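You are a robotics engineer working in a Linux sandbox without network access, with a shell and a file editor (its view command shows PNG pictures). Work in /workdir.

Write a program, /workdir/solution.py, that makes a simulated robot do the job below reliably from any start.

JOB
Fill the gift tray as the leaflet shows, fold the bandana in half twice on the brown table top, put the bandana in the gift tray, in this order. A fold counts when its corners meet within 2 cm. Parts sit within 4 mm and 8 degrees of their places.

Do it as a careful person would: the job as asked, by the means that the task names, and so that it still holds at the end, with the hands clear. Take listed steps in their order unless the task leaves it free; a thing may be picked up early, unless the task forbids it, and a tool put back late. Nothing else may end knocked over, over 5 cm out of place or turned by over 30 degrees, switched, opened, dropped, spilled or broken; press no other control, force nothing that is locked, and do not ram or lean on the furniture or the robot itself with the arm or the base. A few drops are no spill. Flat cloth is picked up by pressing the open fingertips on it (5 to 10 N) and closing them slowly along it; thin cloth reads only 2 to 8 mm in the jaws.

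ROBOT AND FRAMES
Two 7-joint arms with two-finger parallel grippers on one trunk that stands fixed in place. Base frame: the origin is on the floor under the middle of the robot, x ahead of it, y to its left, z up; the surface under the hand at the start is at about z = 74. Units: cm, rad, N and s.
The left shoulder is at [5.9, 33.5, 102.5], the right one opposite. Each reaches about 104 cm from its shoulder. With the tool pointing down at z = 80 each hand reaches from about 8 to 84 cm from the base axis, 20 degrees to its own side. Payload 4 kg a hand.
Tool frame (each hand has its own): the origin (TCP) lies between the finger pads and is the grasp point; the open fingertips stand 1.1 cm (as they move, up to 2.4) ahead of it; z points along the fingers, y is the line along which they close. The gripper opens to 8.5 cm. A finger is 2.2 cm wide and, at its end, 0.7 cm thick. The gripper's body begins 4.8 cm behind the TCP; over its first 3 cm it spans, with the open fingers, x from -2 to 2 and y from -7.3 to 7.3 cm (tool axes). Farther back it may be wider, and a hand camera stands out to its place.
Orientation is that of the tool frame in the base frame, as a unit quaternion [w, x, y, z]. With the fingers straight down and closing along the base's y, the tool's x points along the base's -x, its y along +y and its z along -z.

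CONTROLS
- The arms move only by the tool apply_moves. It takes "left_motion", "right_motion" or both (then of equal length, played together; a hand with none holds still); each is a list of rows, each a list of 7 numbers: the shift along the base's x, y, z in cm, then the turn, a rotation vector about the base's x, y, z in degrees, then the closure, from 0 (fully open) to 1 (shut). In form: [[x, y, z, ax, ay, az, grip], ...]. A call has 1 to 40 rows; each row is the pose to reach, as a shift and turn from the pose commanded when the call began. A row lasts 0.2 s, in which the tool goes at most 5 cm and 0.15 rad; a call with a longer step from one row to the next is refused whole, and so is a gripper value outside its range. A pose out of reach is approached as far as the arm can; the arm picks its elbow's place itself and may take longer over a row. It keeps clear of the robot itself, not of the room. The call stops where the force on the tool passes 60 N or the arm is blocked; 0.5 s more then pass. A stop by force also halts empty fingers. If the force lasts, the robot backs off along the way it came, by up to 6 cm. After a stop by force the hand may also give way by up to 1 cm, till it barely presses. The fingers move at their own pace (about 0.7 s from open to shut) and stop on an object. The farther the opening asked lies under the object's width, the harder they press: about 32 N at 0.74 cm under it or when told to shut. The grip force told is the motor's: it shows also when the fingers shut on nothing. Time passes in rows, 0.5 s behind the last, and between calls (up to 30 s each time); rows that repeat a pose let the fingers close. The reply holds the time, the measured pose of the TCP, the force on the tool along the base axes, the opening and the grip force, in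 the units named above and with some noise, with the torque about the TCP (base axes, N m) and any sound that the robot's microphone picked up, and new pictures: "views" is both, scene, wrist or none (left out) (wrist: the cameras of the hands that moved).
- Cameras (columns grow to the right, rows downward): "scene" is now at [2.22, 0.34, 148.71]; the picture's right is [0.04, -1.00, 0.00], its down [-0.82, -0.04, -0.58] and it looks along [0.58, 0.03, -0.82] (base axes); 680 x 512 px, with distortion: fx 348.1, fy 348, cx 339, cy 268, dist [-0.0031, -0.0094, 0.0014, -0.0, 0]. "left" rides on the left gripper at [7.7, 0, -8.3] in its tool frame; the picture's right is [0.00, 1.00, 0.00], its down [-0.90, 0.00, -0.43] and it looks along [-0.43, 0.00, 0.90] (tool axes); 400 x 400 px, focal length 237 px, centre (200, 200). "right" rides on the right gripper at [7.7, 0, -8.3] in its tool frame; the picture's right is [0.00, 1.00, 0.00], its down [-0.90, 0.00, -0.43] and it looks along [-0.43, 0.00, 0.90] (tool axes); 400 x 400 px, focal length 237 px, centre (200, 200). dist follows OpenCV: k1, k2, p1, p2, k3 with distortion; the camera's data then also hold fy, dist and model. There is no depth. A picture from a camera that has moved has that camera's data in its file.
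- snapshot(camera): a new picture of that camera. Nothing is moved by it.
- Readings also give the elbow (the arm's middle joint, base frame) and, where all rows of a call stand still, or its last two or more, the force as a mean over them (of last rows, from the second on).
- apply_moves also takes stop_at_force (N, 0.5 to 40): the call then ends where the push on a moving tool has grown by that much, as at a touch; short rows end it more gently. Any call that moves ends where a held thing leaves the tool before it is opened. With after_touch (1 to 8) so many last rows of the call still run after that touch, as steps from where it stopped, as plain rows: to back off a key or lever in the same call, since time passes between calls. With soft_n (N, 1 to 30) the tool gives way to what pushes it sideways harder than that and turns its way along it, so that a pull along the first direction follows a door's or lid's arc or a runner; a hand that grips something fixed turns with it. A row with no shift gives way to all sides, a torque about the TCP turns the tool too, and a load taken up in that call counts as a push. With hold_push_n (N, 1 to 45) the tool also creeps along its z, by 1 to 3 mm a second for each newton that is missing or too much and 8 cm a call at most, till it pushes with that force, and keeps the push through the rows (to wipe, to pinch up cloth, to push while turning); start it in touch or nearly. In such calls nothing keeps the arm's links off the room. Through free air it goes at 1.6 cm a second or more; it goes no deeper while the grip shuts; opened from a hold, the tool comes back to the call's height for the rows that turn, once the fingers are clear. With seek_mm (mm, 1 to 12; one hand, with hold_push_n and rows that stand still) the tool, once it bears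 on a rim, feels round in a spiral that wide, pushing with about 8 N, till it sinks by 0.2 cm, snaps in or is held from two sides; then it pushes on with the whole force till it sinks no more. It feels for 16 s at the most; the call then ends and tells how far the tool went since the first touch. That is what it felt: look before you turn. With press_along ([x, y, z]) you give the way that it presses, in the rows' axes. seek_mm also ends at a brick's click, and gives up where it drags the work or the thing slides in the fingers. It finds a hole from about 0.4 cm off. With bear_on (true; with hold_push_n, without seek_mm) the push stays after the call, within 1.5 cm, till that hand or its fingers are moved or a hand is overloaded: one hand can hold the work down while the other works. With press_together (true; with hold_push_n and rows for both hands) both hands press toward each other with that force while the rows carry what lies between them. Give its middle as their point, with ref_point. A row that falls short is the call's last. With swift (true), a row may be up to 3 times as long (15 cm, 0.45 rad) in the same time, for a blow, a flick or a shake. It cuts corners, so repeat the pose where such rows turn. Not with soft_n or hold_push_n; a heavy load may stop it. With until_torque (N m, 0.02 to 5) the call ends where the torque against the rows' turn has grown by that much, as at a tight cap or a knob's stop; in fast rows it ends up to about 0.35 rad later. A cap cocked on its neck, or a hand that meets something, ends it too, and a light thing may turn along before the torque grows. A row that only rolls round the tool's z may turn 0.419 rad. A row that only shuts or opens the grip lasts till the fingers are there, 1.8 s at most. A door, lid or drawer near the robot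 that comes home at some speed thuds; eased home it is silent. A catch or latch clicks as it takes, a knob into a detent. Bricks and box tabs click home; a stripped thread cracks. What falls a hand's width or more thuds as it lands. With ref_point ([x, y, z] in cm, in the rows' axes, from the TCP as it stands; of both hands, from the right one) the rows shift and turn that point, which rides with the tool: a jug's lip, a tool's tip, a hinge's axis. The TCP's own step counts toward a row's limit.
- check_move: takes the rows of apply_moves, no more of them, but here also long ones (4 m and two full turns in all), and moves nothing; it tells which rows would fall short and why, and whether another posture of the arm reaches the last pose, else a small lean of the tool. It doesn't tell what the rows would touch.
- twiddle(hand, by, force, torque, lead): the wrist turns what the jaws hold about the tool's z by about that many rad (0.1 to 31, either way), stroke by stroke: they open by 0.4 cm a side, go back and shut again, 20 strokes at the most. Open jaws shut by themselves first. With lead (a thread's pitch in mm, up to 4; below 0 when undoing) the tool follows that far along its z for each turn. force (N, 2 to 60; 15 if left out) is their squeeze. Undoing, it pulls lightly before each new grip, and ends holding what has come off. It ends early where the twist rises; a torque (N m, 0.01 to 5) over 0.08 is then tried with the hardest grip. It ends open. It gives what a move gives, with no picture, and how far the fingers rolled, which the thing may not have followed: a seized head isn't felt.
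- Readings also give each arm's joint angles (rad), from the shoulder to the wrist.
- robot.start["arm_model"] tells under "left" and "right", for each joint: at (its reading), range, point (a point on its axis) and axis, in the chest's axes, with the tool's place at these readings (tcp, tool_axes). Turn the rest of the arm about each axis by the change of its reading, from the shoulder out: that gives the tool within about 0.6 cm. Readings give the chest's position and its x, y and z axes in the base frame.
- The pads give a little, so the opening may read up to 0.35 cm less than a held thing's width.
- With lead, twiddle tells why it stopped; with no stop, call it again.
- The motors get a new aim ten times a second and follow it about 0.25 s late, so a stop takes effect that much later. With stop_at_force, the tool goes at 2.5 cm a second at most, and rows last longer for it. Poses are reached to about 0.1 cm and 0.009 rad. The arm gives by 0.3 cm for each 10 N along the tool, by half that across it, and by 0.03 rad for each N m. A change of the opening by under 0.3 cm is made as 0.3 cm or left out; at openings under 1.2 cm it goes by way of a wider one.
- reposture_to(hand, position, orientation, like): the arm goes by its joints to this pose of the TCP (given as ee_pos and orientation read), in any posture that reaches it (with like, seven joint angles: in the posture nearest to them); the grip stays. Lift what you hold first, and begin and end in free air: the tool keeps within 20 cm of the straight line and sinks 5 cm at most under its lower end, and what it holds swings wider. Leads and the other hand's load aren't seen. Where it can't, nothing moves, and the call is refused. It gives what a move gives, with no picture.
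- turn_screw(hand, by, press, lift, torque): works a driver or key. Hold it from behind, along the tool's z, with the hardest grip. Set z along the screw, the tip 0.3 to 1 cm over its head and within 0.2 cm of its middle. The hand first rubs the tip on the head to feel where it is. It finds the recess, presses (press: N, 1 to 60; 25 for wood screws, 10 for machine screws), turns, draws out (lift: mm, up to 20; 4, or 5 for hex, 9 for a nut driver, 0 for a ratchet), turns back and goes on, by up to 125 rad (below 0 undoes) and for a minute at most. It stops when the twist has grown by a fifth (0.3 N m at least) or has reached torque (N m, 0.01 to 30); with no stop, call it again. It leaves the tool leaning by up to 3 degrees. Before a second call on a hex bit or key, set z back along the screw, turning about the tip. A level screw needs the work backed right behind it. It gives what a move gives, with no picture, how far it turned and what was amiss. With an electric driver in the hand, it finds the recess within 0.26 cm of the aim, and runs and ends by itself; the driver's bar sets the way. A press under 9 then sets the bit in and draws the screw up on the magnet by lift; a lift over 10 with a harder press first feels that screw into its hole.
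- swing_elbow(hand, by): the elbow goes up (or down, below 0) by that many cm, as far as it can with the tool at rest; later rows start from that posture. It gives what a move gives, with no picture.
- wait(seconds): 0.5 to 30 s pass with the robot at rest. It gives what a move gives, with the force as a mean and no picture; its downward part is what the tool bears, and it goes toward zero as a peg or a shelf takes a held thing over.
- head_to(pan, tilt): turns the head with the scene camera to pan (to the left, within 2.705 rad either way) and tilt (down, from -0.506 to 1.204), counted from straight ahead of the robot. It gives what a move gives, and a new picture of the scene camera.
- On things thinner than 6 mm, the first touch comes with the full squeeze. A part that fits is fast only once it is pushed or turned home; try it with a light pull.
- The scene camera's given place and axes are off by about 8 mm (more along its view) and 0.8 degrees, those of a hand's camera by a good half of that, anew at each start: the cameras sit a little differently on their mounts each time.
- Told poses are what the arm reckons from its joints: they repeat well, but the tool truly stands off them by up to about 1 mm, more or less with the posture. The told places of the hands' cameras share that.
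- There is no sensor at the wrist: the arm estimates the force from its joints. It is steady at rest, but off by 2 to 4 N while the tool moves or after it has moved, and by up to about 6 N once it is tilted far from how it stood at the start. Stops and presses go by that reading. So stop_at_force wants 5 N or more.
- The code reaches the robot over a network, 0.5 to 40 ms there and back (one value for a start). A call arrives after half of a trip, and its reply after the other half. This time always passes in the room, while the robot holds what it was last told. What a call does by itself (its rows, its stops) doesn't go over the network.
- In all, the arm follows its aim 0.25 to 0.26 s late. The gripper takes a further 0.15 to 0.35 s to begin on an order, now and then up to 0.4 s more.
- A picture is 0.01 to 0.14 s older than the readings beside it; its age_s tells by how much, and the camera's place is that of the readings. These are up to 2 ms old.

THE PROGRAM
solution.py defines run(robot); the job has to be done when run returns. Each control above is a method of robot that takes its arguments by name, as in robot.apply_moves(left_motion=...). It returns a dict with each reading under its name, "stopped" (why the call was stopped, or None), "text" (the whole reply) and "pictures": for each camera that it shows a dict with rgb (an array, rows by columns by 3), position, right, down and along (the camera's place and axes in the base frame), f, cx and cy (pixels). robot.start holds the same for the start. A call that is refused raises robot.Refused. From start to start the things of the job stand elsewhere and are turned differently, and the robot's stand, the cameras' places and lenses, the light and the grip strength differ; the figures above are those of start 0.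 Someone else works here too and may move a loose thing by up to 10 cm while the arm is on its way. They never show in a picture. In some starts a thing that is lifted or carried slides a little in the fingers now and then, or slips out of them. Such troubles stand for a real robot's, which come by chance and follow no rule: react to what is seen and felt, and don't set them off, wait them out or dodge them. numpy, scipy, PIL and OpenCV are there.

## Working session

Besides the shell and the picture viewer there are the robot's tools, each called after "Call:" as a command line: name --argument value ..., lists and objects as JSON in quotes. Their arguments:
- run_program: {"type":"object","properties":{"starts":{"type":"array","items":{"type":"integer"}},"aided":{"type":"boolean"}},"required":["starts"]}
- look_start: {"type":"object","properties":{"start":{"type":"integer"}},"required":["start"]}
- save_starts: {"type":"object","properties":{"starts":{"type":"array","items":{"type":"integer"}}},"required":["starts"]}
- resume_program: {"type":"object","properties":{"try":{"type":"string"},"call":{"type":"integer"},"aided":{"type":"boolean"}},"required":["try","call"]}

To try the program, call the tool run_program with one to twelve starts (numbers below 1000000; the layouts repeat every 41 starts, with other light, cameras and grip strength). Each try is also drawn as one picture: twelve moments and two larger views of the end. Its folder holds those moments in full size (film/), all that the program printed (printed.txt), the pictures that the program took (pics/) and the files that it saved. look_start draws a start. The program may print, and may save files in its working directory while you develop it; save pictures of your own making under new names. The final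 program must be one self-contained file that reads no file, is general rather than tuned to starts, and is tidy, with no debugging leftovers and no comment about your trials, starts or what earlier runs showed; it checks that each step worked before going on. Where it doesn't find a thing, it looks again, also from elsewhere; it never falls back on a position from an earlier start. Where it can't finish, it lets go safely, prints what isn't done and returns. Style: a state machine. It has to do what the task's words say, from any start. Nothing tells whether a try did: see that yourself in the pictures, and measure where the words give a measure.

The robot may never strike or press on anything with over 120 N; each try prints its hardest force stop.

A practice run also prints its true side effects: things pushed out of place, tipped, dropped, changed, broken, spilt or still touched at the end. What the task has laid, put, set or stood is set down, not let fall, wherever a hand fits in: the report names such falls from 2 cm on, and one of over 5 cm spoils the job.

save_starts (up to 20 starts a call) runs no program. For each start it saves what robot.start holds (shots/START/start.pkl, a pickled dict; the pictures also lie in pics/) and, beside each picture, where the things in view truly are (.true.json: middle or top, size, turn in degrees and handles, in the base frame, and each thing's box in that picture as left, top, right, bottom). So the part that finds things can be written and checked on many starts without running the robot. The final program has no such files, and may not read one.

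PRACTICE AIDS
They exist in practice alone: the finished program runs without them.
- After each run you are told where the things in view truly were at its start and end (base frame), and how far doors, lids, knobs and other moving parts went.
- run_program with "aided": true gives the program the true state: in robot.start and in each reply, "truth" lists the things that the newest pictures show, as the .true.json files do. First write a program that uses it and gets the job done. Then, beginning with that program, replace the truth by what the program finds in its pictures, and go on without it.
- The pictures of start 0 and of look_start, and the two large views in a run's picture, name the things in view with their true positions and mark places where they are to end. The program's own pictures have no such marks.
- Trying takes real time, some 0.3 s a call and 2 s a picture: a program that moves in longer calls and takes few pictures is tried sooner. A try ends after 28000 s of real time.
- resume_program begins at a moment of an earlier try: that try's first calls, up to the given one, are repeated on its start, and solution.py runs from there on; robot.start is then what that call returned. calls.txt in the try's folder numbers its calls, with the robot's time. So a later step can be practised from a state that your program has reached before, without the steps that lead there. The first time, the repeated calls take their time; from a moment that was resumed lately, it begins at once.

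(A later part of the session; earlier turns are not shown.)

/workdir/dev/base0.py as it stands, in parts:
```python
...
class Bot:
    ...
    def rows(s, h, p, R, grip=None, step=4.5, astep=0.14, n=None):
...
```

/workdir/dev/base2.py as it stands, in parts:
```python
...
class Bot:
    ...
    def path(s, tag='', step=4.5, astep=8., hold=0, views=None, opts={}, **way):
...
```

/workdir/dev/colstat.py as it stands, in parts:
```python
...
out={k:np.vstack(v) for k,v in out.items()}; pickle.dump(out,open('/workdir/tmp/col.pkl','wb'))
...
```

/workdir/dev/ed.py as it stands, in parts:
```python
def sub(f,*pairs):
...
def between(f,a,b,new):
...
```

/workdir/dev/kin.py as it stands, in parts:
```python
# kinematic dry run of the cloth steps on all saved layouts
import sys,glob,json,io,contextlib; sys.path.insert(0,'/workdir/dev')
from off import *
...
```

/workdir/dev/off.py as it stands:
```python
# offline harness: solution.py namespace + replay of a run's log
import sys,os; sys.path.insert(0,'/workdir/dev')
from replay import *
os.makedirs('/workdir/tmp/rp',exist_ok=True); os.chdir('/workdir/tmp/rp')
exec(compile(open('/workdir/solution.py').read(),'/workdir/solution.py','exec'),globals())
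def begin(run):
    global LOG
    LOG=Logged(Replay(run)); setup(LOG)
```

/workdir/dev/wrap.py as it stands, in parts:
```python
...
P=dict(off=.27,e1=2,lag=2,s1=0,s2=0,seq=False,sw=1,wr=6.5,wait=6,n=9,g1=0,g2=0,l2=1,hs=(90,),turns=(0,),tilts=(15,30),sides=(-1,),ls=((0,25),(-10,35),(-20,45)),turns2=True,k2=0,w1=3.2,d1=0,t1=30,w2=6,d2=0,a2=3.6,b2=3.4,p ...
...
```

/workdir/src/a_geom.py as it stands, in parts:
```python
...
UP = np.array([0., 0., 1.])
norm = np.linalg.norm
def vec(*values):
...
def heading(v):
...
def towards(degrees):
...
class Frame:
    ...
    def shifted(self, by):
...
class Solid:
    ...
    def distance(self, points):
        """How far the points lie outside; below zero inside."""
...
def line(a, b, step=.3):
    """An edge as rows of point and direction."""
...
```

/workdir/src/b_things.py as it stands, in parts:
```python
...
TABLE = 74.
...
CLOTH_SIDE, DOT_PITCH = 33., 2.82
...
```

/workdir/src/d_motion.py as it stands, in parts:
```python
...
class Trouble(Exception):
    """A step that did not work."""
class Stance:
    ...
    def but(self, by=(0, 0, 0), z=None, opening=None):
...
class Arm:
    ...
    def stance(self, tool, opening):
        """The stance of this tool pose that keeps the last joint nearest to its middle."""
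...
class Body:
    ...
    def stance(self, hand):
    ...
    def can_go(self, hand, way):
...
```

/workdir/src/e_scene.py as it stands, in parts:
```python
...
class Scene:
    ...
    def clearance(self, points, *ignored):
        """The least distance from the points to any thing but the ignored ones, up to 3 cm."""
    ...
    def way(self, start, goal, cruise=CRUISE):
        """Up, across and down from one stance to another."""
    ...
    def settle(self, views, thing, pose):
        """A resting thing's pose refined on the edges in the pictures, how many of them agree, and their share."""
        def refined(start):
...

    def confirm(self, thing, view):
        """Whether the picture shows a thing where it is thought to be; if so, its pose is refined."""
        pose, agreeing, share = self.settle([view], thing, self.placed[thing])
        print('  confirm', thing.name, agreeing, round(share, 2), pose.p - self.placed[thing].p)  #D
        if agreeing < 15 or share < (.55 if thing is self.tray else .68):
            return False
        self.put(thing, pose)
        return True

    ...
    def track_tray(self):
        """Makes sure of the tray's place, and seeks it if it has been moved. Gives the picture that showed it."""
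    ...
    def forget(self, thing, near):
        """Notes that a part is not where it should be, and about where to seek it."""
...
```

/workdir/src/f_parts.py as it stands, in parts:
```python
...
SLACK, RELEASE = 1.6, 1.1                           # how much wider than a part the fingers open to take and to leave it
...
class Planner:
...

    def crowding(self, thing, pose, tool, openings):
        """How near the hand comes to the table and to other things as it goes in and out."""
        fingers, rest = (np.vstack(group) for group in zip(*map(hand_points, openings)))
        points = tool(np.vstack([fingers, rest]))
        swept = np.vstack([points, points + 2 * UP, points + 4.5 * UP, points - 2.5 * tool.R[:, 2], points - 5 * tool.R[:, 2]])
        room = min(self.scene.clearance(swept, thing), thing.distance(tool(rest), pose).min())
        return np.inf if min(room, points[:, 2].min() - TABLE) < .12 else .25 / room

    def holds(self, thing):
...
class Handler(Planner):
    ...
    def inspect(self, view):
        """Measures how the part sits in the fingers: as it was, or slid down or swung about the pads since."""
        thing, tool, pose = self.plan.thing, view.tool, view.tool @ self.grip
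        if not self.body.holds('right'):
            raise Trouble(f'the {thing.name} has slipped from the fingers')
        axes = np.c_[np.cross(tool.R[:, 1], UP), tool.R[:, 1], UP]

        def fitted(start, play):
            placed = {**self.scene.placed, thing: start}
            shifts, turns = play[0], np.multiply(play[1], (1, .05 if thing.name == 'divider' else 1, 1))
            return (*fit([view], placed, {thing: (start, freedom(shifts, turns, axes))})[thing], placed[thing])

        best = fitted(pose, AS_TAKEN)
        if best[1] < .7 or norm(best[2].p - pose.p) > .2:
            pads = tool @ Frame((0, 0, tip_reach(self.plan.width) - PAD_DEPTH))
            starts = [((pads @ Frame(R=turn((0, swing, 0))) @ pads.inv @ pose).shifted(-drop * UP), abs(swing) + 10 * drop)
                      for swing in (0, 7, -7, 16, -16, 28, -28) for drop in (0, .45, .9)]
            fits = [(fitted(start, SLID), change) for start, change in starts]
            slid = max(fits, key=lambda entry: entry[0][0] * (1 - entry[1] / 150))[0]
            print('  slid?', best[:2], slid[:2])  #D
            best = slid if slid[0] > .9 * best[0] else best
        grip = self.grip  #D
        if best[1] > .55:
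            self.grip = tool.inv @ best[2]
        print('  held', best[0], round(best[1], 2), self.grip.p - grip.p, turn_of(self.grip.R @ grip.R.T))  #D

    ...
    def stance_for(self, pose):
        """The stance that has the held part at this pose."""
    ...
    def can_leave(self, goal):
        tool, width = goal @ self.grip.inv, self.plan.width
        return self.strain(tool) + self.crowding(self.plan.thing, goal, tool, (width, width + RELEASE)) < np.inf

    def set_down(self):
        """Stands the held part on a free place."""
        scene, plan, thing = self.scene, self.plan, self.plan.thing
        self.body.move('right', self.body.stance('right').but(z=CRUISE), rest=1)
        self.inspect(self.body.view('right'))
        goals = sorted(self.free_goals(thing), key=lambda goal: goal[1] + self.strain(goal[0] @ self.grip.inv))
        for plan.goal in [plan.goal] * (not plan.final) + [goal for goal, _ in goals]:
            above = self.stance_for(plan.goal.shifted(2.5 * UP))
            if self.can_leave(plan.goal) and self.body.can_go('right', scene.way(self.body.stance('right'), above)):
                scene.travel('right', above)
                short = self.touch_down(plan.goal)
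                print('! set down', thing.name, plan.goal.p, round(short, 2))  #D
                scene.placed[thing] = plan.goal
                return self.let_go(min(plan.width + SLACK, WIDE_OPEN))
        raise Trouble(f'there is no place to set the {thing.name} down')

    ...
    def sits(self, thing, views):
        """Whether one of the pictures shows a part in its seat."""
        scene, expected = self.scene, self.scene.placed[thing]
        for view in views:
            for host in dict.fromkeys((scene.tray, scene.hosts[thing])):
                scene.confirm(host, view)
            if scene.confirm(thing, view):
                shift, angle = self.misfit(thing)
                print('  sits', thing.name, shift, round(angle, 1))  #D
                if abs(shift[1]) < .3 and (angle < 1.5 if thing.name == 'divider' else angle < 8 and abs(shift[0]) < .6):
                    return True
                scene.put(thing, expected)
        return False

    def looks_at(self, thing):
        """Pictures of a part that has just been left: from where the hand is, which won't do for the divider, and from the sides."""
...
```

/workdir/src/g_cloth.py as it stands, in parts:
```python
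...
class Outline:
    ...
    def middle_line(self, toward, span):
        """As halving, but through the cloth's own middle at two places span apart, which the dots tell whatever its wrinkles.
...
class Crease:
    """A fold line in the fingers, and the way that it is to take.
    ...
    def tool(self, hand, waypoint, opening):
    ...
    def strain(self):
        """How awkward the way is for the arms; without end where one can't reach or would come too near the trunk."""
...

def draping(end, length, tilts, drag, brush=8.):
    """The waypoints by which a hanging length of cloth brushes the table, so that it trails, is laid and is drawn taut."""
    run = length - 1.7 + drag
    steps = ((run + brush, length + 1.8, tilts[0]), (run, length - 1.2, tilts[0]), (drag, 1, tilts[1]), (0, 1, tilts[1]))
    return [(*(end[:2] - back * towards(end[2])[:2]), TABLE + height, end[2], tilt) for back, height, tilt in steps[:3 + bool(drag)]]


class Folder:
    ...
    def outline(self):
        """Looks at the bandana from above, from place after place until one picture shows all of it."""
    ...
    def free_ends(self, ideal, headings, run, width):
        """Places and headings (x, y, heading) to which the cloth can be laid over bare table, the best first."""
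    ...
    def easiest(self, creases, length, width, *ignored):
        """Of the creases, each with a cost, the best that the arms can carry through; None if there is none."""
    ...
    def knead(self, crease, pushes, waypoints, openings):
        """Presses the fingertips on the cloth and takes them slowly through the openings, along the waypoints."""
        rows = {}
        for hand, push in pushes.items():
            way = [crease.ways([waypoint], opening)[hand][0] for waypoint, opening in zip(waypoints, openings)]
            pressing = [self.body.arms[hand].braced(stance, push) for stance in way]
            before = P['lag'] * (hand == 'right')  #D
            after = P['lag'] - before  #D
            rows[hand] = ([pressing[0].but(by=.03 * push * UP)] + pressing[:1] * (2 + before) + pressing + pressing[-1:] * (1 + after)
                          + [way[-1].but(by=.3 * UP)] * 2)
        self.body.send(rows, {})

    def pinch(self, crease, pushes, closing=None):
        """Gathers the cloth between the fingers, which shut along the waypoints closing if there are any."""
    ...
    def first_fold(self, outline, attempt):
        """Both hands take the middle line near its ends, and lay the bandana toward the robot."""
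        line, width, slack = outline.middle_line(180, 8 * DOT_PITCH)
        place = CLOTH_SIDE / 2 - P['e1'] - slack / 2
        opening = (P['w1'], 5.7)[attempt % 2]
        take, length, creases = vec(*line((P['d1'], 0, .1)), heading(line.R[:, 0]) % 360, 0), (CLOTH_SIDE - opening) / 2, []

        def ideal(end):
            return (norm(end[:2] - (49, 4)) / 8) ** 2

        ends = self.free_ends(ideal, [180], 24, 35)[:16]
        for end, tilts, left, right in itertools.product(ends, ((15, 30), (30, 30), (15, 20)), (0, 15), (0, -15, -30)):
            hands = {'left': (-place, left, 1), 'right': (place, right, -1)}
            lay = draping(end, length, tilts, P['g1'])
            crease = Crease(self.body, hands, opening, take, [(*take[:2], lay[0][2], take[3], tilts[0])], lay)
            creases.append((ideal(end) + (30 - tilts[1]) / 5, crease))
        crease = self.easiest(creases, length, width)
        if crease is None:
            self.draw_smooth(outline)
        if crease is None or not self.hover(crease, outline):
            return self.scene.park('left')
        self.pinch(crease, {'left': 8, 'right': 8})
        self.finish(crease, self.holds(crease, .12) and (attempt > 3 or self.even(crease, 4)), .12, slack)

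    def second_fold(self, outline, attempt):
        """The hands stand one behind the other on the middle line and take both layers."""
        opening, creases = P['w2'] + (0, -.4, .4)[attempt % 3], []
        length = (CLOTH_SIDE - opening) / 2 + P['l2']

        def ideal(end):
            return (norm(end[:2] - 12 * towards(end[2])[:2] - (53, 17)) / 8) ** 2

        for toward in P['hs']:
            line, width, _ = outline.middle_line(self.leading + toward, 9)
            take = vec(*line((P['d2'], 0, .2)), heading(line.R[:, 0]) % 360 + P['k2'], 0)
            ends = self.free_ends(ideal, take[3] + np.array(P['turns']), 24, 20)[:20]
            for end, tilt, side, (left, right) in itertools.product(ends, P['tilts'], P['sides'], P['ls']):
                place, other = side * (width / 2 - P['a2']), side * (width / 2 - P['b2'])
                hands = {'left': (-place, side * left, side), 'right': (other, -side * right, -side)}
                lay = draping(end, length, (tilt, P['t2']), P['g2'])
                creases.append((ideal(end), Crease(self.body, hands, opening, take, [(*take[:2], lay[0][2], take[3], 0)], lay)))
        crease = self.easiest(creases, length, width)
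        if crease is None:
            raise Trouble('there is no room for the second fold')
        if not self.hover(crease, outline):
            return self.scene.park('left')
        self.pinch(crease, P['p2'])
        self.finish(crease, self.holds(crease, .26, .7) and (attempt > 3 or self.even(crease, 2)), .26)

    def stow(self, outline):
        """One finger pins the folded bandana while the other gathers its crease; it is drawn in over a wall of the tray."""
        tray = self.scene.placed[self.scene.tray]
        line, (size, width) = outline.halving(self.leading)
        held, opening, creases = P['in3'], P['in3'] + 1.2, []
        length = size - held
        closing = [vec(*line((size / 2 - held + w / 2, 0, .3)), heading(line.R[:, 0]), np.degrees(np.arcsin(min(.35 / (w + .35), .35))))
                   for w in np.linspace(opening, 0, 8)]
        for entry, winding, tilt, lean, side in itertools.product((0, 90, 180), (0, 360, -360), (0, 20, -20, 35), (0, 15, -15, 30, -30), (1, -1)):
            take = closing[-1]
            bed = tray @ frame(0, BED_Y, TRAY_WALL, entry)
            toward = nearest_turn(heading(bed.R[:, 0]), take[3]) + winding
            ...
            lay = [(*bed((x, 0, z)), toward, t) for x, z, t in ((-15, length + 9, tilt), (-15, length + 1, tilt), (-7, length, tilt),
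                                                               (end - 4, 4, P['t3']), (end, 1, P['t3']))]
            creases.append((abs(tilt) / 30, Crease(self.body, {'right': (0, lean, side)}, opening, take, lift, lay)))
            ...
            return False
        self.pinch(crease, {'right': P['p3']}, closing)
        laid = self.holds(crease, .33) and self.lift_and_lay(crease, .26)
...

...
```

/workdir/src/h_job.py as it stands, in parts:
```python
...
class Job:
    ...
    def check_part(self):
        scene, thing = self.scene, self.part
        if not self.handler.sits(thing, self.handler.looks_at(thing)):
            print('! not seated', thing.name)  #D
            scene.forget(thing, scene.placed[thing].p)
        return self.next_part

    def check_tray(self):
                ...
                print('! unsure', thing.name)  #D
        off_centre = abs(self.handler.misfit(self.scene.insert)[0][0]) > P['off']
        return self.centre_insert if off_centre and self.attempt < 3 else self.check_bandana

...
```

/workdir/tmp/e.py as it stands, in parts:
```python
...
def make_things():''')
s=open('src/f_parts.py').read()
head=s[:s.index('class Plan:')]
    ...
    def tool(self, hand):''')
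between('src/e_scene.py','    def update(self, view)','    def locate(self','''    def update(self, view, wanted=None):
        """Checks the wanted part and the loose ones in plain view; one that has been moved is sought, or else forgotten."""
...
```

```bash
cd /workdir && cat dev/ed.py && cat > tmp/p1.py <<'E'
import sys; sys.path.insert(0,'/workdir/dev')
from ed import *
sub('src/e_scene.py',
'''    def confirm(self, thing, view):
        """Whether the picture shows a thing where it is thought to be; if so, its pose is refined."""
        pose, agreeing, share = self.settle([view], thing, self.placed[thing])
        print('  confirm', thing.name, agreeing, round(share, 2), pose.p - self.placed[thing].p)  #D
        if agreeing < 15 or share < (.55 if thing is self.tray else .68):
            return False
''','''    def confirm(self, thing, view, strict=False):
        """Whether the picture shows a thing about where it is thought to be; if so, its pose is refined."""
        pose, agreeing, share = self.settle([view], thing, self.placed[thing])
        print('  confirm', thing.name, agreeing, round(share, 2), pose.p - self.placed[thing].p)  #D
        if strict or norm(pose.p - self.placed[thing].p) > .6:
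            if agreeing < 40 or share < .8:
                return False
        elif agreeing < 15 or share < (.55 if thing is self.tray else .68):
            return False
''')
sub('src/f_parts.py',
'''            for host in dict.fromkeys((scene.tray, scene.hosts[thing])):
                scene.confirm(host, view)
''','''            if scene.hosts[thing] is scene.insert:
                scene.confirm(scene.tray, view, strict=True)
            scene.confirm(scene.hosts[thing], view)
''',
'''    def crowding(self, thing, pose, tool, openings):
        """How near the hand comes to the table and to other things as it goes in and out."""
''','''    def room(self, thing, pose, tool, openings):
        """How far the hand stays from the table and from other things as it goes in and out."""
''',
'''        room = min(self.scene.clearance(swept, thing), thing.distance(tool(rest), pose).min())
        return np.inf if min(room, points[:, 2].min() - TABLE) < .12 else .25 / room
''','''        return min(self.scene.clearance(swept, thing), thing.distance(tool(rest), pose).min()), points[:, 2].min() - TABLE

    def crowding(self, *grasp):
        beside, below = self.room(*grasp)
        return .25 / beside if min(beside, below) > .12 else np.inf
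''',
'''        return self.strain(tool) + self.crowding(self.plan.thing, goal, tool, (width, width + RELEASE)) < np.inf
''','''        return self.strain(tool) < np.inf and min(self.room(self.plan.thing, goal, tool, (width, width + RELEASE))) > -.12
''',
'''        for plan.goal in [plan.goal] * (not plan.final) + [goal for goal, _ in goals]:
            above = self.stance_for(plan.goal.shifted(2.5 * UP))
            if self.can_leave(plan.goal) and self.body.can_go('right', scene.way(self.body.stance('right'), above)):
''','''        for plan.goal in sorted([plan.goal] * (not plan.final) + [goal for goal, _ in goals], key=lambda goal: not self.can_leave(goal)):
            above = self.stance_for(plan.goal.shifted(2.5 * UP))
            if self.body.can_go('right', scene.way(self.body.stance('right'), above)):
''',
'''            shifts, turns = play[0], np.multiply(play[1], (1, .05 if thing.name == 'divider' else 1, 1))
''','''            shifts, turns = play[0], np.multiply(play[1], (1, .05 if levelled else 1, 1))
''',
'''        axes = np.c_[np.cross(tool.R[:, 1], UP), tool.R[:, 1], UP]
''','''        axes = np.c_[np.cross(tool.R[:, 1], UP), tool.R[:, 1], UP]
        levelled = thing.name == 'divider'          # its swing hardly shows, and is taken out by touch
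''',
'''        if best[1] < .7 or norm(best[2].p - pose.p) > .2:
''','''        if not levelled and (best[1] < .7 or norm(best[2].p - pose.p) > .2):
''')
sub('src/h_job.py',
'''        scene, thing = self.scene, self.part
        if not self.handler.sits(thing, self.handler.looks_at(thing)):
            print('! not seated', thing.name)  #D
            scene.forget(thing, scene.placed[thing].p)
        return self.next_part
''','''        """A part that doesn't show in its seat, not even after a new look at the whole tray, has to be sought."""
        scene, thing = self.scene, self.part
        if self.handler.sits(thing, self.handler.looks_at(thing)):
            return self.next_part
        print('! not seated', thing.name)  #D
        scene.track_tray()
        if not self.handler.sits(thing, self.handler.looks_at(thing)):
            print('! not seated twice', thing.name)  #D
            scene.forget(thing, scene.placed[thing].p)
        return self.next_part
''',"> P['off']","> .27")
sub('src/g_cloth.py',
'''            before = P['lag'] * (hand == 'right')  #D
            after = P['lag'] - before  #D
            rows[hand] = ([pressing[0].but(by=.03 * push * UP)] + pressing[:1] * (2 + before) + pressing + pressing[-1:] * (1 + after)
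''','''            later = 2 * (hand == 'right')
            rows[hand] = ([pressing[0].but(by=.03 * push * UP)] + pressing[:1] * (2 + later) + pressing + pressing[-1:] * (3 - later)
''',
'''through the openings, along the waypoints."""''','''through the openings, the left hand a little ahead."""''',
'''        place = CLOTH_SIDE / 2 - P['e1'] - slack / 2
        opening = (P['w1'], 5.7)[attempt % 2]
''','''        place, opening = CLOTH_SIDE / 2 - 2 - slack / 2, (3.2, 5.7)[attempt % 2]
''',"line((P['d1'], 0, .1))","line((0, 0, .1))","draping(end, length, tilts, P['g1'])","draping(end, length, tilts)",
'''def draping(end, length, tilts, drag, brush=8.):
    """The waypoints by which a hanging length of cloth brushes the table, so that it trails, is laid and is drawn taut."""
    run = length - 1.7 + drag
    steps = ((run + brush, length + 1.8, tilts[0]), (run, length - 1.2, tilts[0]), (drag, 1, tilts[1]), (0, 1, tilts[1]))
    return [(*(end[:2] - back * towards(end[2])[:2]), TABLE + height, end[2], tilt) for back, height, tilt in steps[:3 + bool(drag)]]
''','''def draping(end, length, tilts):
    """The waypoints by which a hanging length of cloth brushes the table, so that it trails, and is laid."""
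    steps = (length + 6.3, length + 1.8, tilts[0]), (length - 1.7, length - 1.2, tilts[0]), (0, 1, tilts[1])
    return [(*(end[:2] - back * towards(end[2])[:2]), TABLE + height, end[2], tilt) for back, height, tilt in steps]
''',
"P['in3'], P['in3'] + 1.2, []","5.5, 6.7, []","(end - 4, 4, P['t3']), (end, 1, P['t3'])","(end - 4, 4, 8), (end, 1, 8)","{'right': P['p3']}","{'right': 10}",
"self.pinch(crease, P['p2'])","self.pinch(crease, {'left': 25, 'right': 15})")
between('src/g_cloth.py',"        opening, creases = P['w2']","        crease = self.easiest(creases, length, width)\n        if crease is None:\n            raise Trouble('there is no room for the second",
'''        line, width, _ = outline.middle_line(self.leading + 90, 9)
        opening = (6, 5.6, 6.4)[attempt % 3]
        take, length, creases = vec(*line((0, 0, .2)), heading(line.R[:, 0]) % 360, 0), (CLOTH_SIDE - opening) / 2 + 1, []

        def ideal(end):
            return (norm(end[:2] - 12 * towards(end[2])[:2] - (53, 17)) / 8) ** 2

        ends = self.free_ends(ideal, [take[3]], 24, 20)[:20]
        for end, tilt, (left, right) in itertools.product(ends, (15, 30), ((0, 25), (10, 35), (20, 45))):
            hands = {'left': (width / 2 - 3.6, left, -1), 'right': (3.4 - width / 2, right, 1)}
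            lay = draping(end, length, (tilt, 30))
            creases.append((ideal(end), Crease(self.body, hands, opening, take, [(*take[:2], lay[0][2], take[3], 0)], lay)))
''')
E
python tmp/p1.py && grep -n "P\[" src/*.py; sed -n '/def second_fold/,/def stow/p' src/g_cloth.py; cat dev/build.sh; cat dev/kin.py
```

```text
def sub(f,*pairs):
    f='/workdir/'+f; s=open(f).read()
    for a,b in zip(pairs[::2],pairs[1::2]):
        assert s.count(a)==1,(f,s.count(a),a)
        s=s.replace(a,b)
    open(f,'w').write(s)
def between(f,a,b,new):
    f='/workdir/'+f; s=open(f).read(); assert s.count(a)==1,(s.count(a),a); i=s.index(a); j=s.index(b,i+1) if b else len(s)
    open(f,'w').write(s[:i]+new+s[j:])
    def second_fold(self, outline, attempt):
        """The hands stand one behind the other on the middle line and take both layers."""
        line, width, _ = outline.middle_line(self.leading + 90, 9)
        opening = (6, 5.6, 6.4)[attempt % 3]
        take, length, creases = vec(*line((0, 0, .2)), heading(line.R[:, 0]) % 360, 0), (CLOTH_SIDE - opening) / 2 + 1, []

        def ideal(end):
            return (norm(end[:2] - 12 * towards(end[2])[:2] - (53, 17)) / 8) ** 2

        ends = self.free_ends(ideal, [take[3]], 24, 20)[:20]
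        for end, tilt, (left, right) in itertools.product(ends, (15, 30), ((0, 25), (10, 35), (20, 45))):
            hands = {'left': (width / 2 - 3.6, left, -1), 'right': (3.4 - width / 2, right, 1)}
            lay = draping(end, length, (tilt, 30))
            creases.append((ideal(end), Crease(self.body, hands, opening, take, [(*take[:2], lay[0][2], take[3], 0)], lay)))
        crease = self.easiest(creases, length, width)
        if crease is None:
            raise Trouble('there is no room for the second fold')
        if not self.hover(crease, outline):
            return self.scene.park('left')
        self.pinch(crease, {'left': 25, 'right': 15})
        self.finish(crease, self.holds(crease, .26, .7) and (attempt > 3 or self.even(crease, 2)), .26)

    def stow(self, outline):
cd /workdir; cat src/*.py dev/wrap.py "$@" > solution.py; python3 -m py_compile solution.py
# kinematic dry run of the cloth steps on all saved layouts
import sys,glob,json,io,contextlib; sys.path.insert(0,'/workdir/dev')
from off import *
class Fake:
    def __init__(s,st): s.start=st; s.r=dict(st); s.arms={h:Arm(st,h) for h in HANDS}
    def set(s,h,tool,q):
        x,y,z,w=Rotation.from_matrix(tool.R).as_quat(); s.r={**s.r,h+'_ee_pos':tool.p,h+'_orientation':[w,x,y,z],h+'_joint angles':q,'stopped':None}
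    def tool(s,h): w,x,y,z=s.r[h+'_orientation']; return Frame(s.r[h+'_ee_pos'],Rotation.from_quat([x,y,z,w]).as_matrix())
    def walk(s,h,rows):
        t=s.tool(h); ss=[Stance.of(t,0,0)]
        for r in rows: ss.append(Stance.of(Frame(t.p+r[:3],turn(r[3:6])@t.R),ss[-1].yaw,0))
        return ss[-1].tool,s.arms[h].follow(s.r[h+'_joint angles'],ss)
    def apply_moves(s,**kw):
        for h in HANDS:
            if h+'_motion' in kw:
                t,q=s.walk(h,kw[h+'_motion'])
                if q is None: print('! short',h,t.p); q=s.r[h+'_joint angles']
                s.set(h,t,q); s.r[h+'_gripper_width']=max(8.5*(1-kw[h+'_motion'][-1][6]),.4)
        return s.r
    def check_move(s,**kw): return dict(text='every row is in reach' if all(s.walk(k[:-7],v)[1] is not None for k,v in kw.items()) else 'no')
    def reposture_to(s,hand,position,orientation,like):
        q=np.array([-.42,.34,.85,1.71,-.27,1.22,.3]) if hand=='left' else QR; p,R,_=s.arms[hand].forward(q); s.set(hand,Frame(p,R),q); return s.r
QR=[r for n,k,r in load('085_start6') if n=='reposture_to' and k['hand']=='right'][0]['right_joint angles']; QR=np.array(QR)
class Sq(Outline):
    def __init__(s,fr,a,b): s.corners=fr([(-a/2,-b/2,0),(a/2,-b/2,0),(a/2,b/2,0),(-a/2,b/2,0)]); s.middle=fr.p
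    def middle_line(s,t,span): l,size=s.halving(t); return l,size[1],0
    def unmoved_in(s,v): return True
import off; off.probe=off.moved=lambda *a:None; off.symmetry=lambda *a:1
def trial(s):
    st=pickle.load(open(f'/workdir/shots/{s}/start.pkl','rb')); T=json.load(open(glob.glob(f'/workdir/shots/{s}/pics/*scene*.true.json')[0])); T=T if isinstance(T,list) else T['things']
    tb=[t for t in T if 'table' in t['name']][0]; tb=tb.get('top') or tb['centre']
    T={t['name']:t for t in T if 'top' not in t}; c=np.array(T['bandana']['own_corners']); body=Body(Fake(st)); sc=Scene(body); body.view=lambda n:None
    if 'gift tray' not in T: return print('! no tray')
    t=T['gift tray']; sc.placed[sc.tray]=frame(*t['centre'][:2],TABLE,t['yaw']); l=T.get('leaflet',dict(centre=[tb[0]+18,tb[1]-22],yaw=-90)); sc.placed[sc.leaflet]=frame(l['centre'][0]-9.7,l['centre'][1],TABLE,l['yaw'])@Frame(R=turn((-27,0,0)))
    sc.cloth_middle=at_height(c.mean(0),TABLE); pts=np.vstack([c[:,:2],sc.placed[sc.tray](sc.tray.points)[:,:2],(l['centre'][0]-9.7,c.mean(0)[1]),sc.placed[sc.leaflet](sc.leaflet.points)[:,:2]]+[u['centre'][:2] for n,u in T.items() if n in NM and n!='leaflet' and 'centre' in u])
    sc.table=np.array([pts.min(0),pts.max(0)])
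    for n in PARTS: h=sc.things[SEATS[n].host]; sc.placed[sc.things[n]]=sc.placed[h]@SEATS[n].pose; sc.hosts[sc.things[n]]=h
    sh=Handler(body,sc).tray_shift()
    if sh is not None: sc.put(sc.tray,sc.placed[sc.tray].shifted(sh))
    sc.park(*HANDS); F=Folder(body,sc)
    def look():
        yaw=nearest_turn(F.leading-body.arms['right'].bearing(F.place),180,180 if F.folds==1 else 90); sc.look(at_height(F.place,TABLE),(44,24,24)[F.folds],yaw)
    o=Sq(frame(*sc.cloth_middle,heading(c[1]-c[0])),33,33); look(); spins=[]; pr=F.press
    F.press=lambda p,f,sh,sp:(spins.append(sp),pr(p,f,sh,sp))[1]
    F.draw_smooth(o)
    for k in range(3):
        o=Sq(frame(*F.place[:2],TABLE,heading(o.corners[1]-o.corners[0])+spins[-1]),33,33); look()
        F.first_fold(o,0)
        if F.folds: break
    else: return print('! FAIL 1')
    look(); F.second_fold(Sq(frame(*(F.place-1.5*towards(F.leading)),F.leading),16.3,33),0)
    look(); F.stow(Sq(frame(*(F.place-1.5*towards(F.leading)),F.leading),16.3,16.5))
for s in (map(int,sys.argv[1:]) if sys.argv[1:] else range(40)):
    b=io.StringIO(); t0=time.time()
    with contextlib.redirect_stdout(b):
        try: trial(s)
        except Trouble as e: print('! TROUBLE',e)
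    import re
    print(s,'%.0fs'%(time.time()-t0),re.sub(r' +',' ',re.sub(r'(\.\d*)','',' '.join(l[2:] for l in b.getvalue().split('\n') if l.startswith('!') and 'mirror' not in l))).replace('[ ','[').replace(' ]',']').replace('crease','|'),flush=True)
```

```bash
cd /workdir && sed -i "s/^P=dict(off=.*/P={}/" dev/wrap.py && sh dev/build.sh && python dev/kin.py 3 14
```

```text
3 4s draw [53 16] -76 [54 4] -91 [0 0] | 3 [-14 0 1] [14 0 -1] [54 4 179] [54 8 180] | 4 [4 0 -1] [-4 25 1] [61 8 270] [52 8 270] | 1 [0 0 -1] [52 12 -90] [58 -56 -67]
14 8s draw [71 18] -90 [71 5] -93 [13 6] | 3 [-14 0 1] [14 0 -1] [71 5 176] [54 4 180] | 7 [4 10 -1] [-4 35 1] [61 4 270] [62 8 270] | 4 [0 15 1] [62 12 -90] [70 -53 -179]
```

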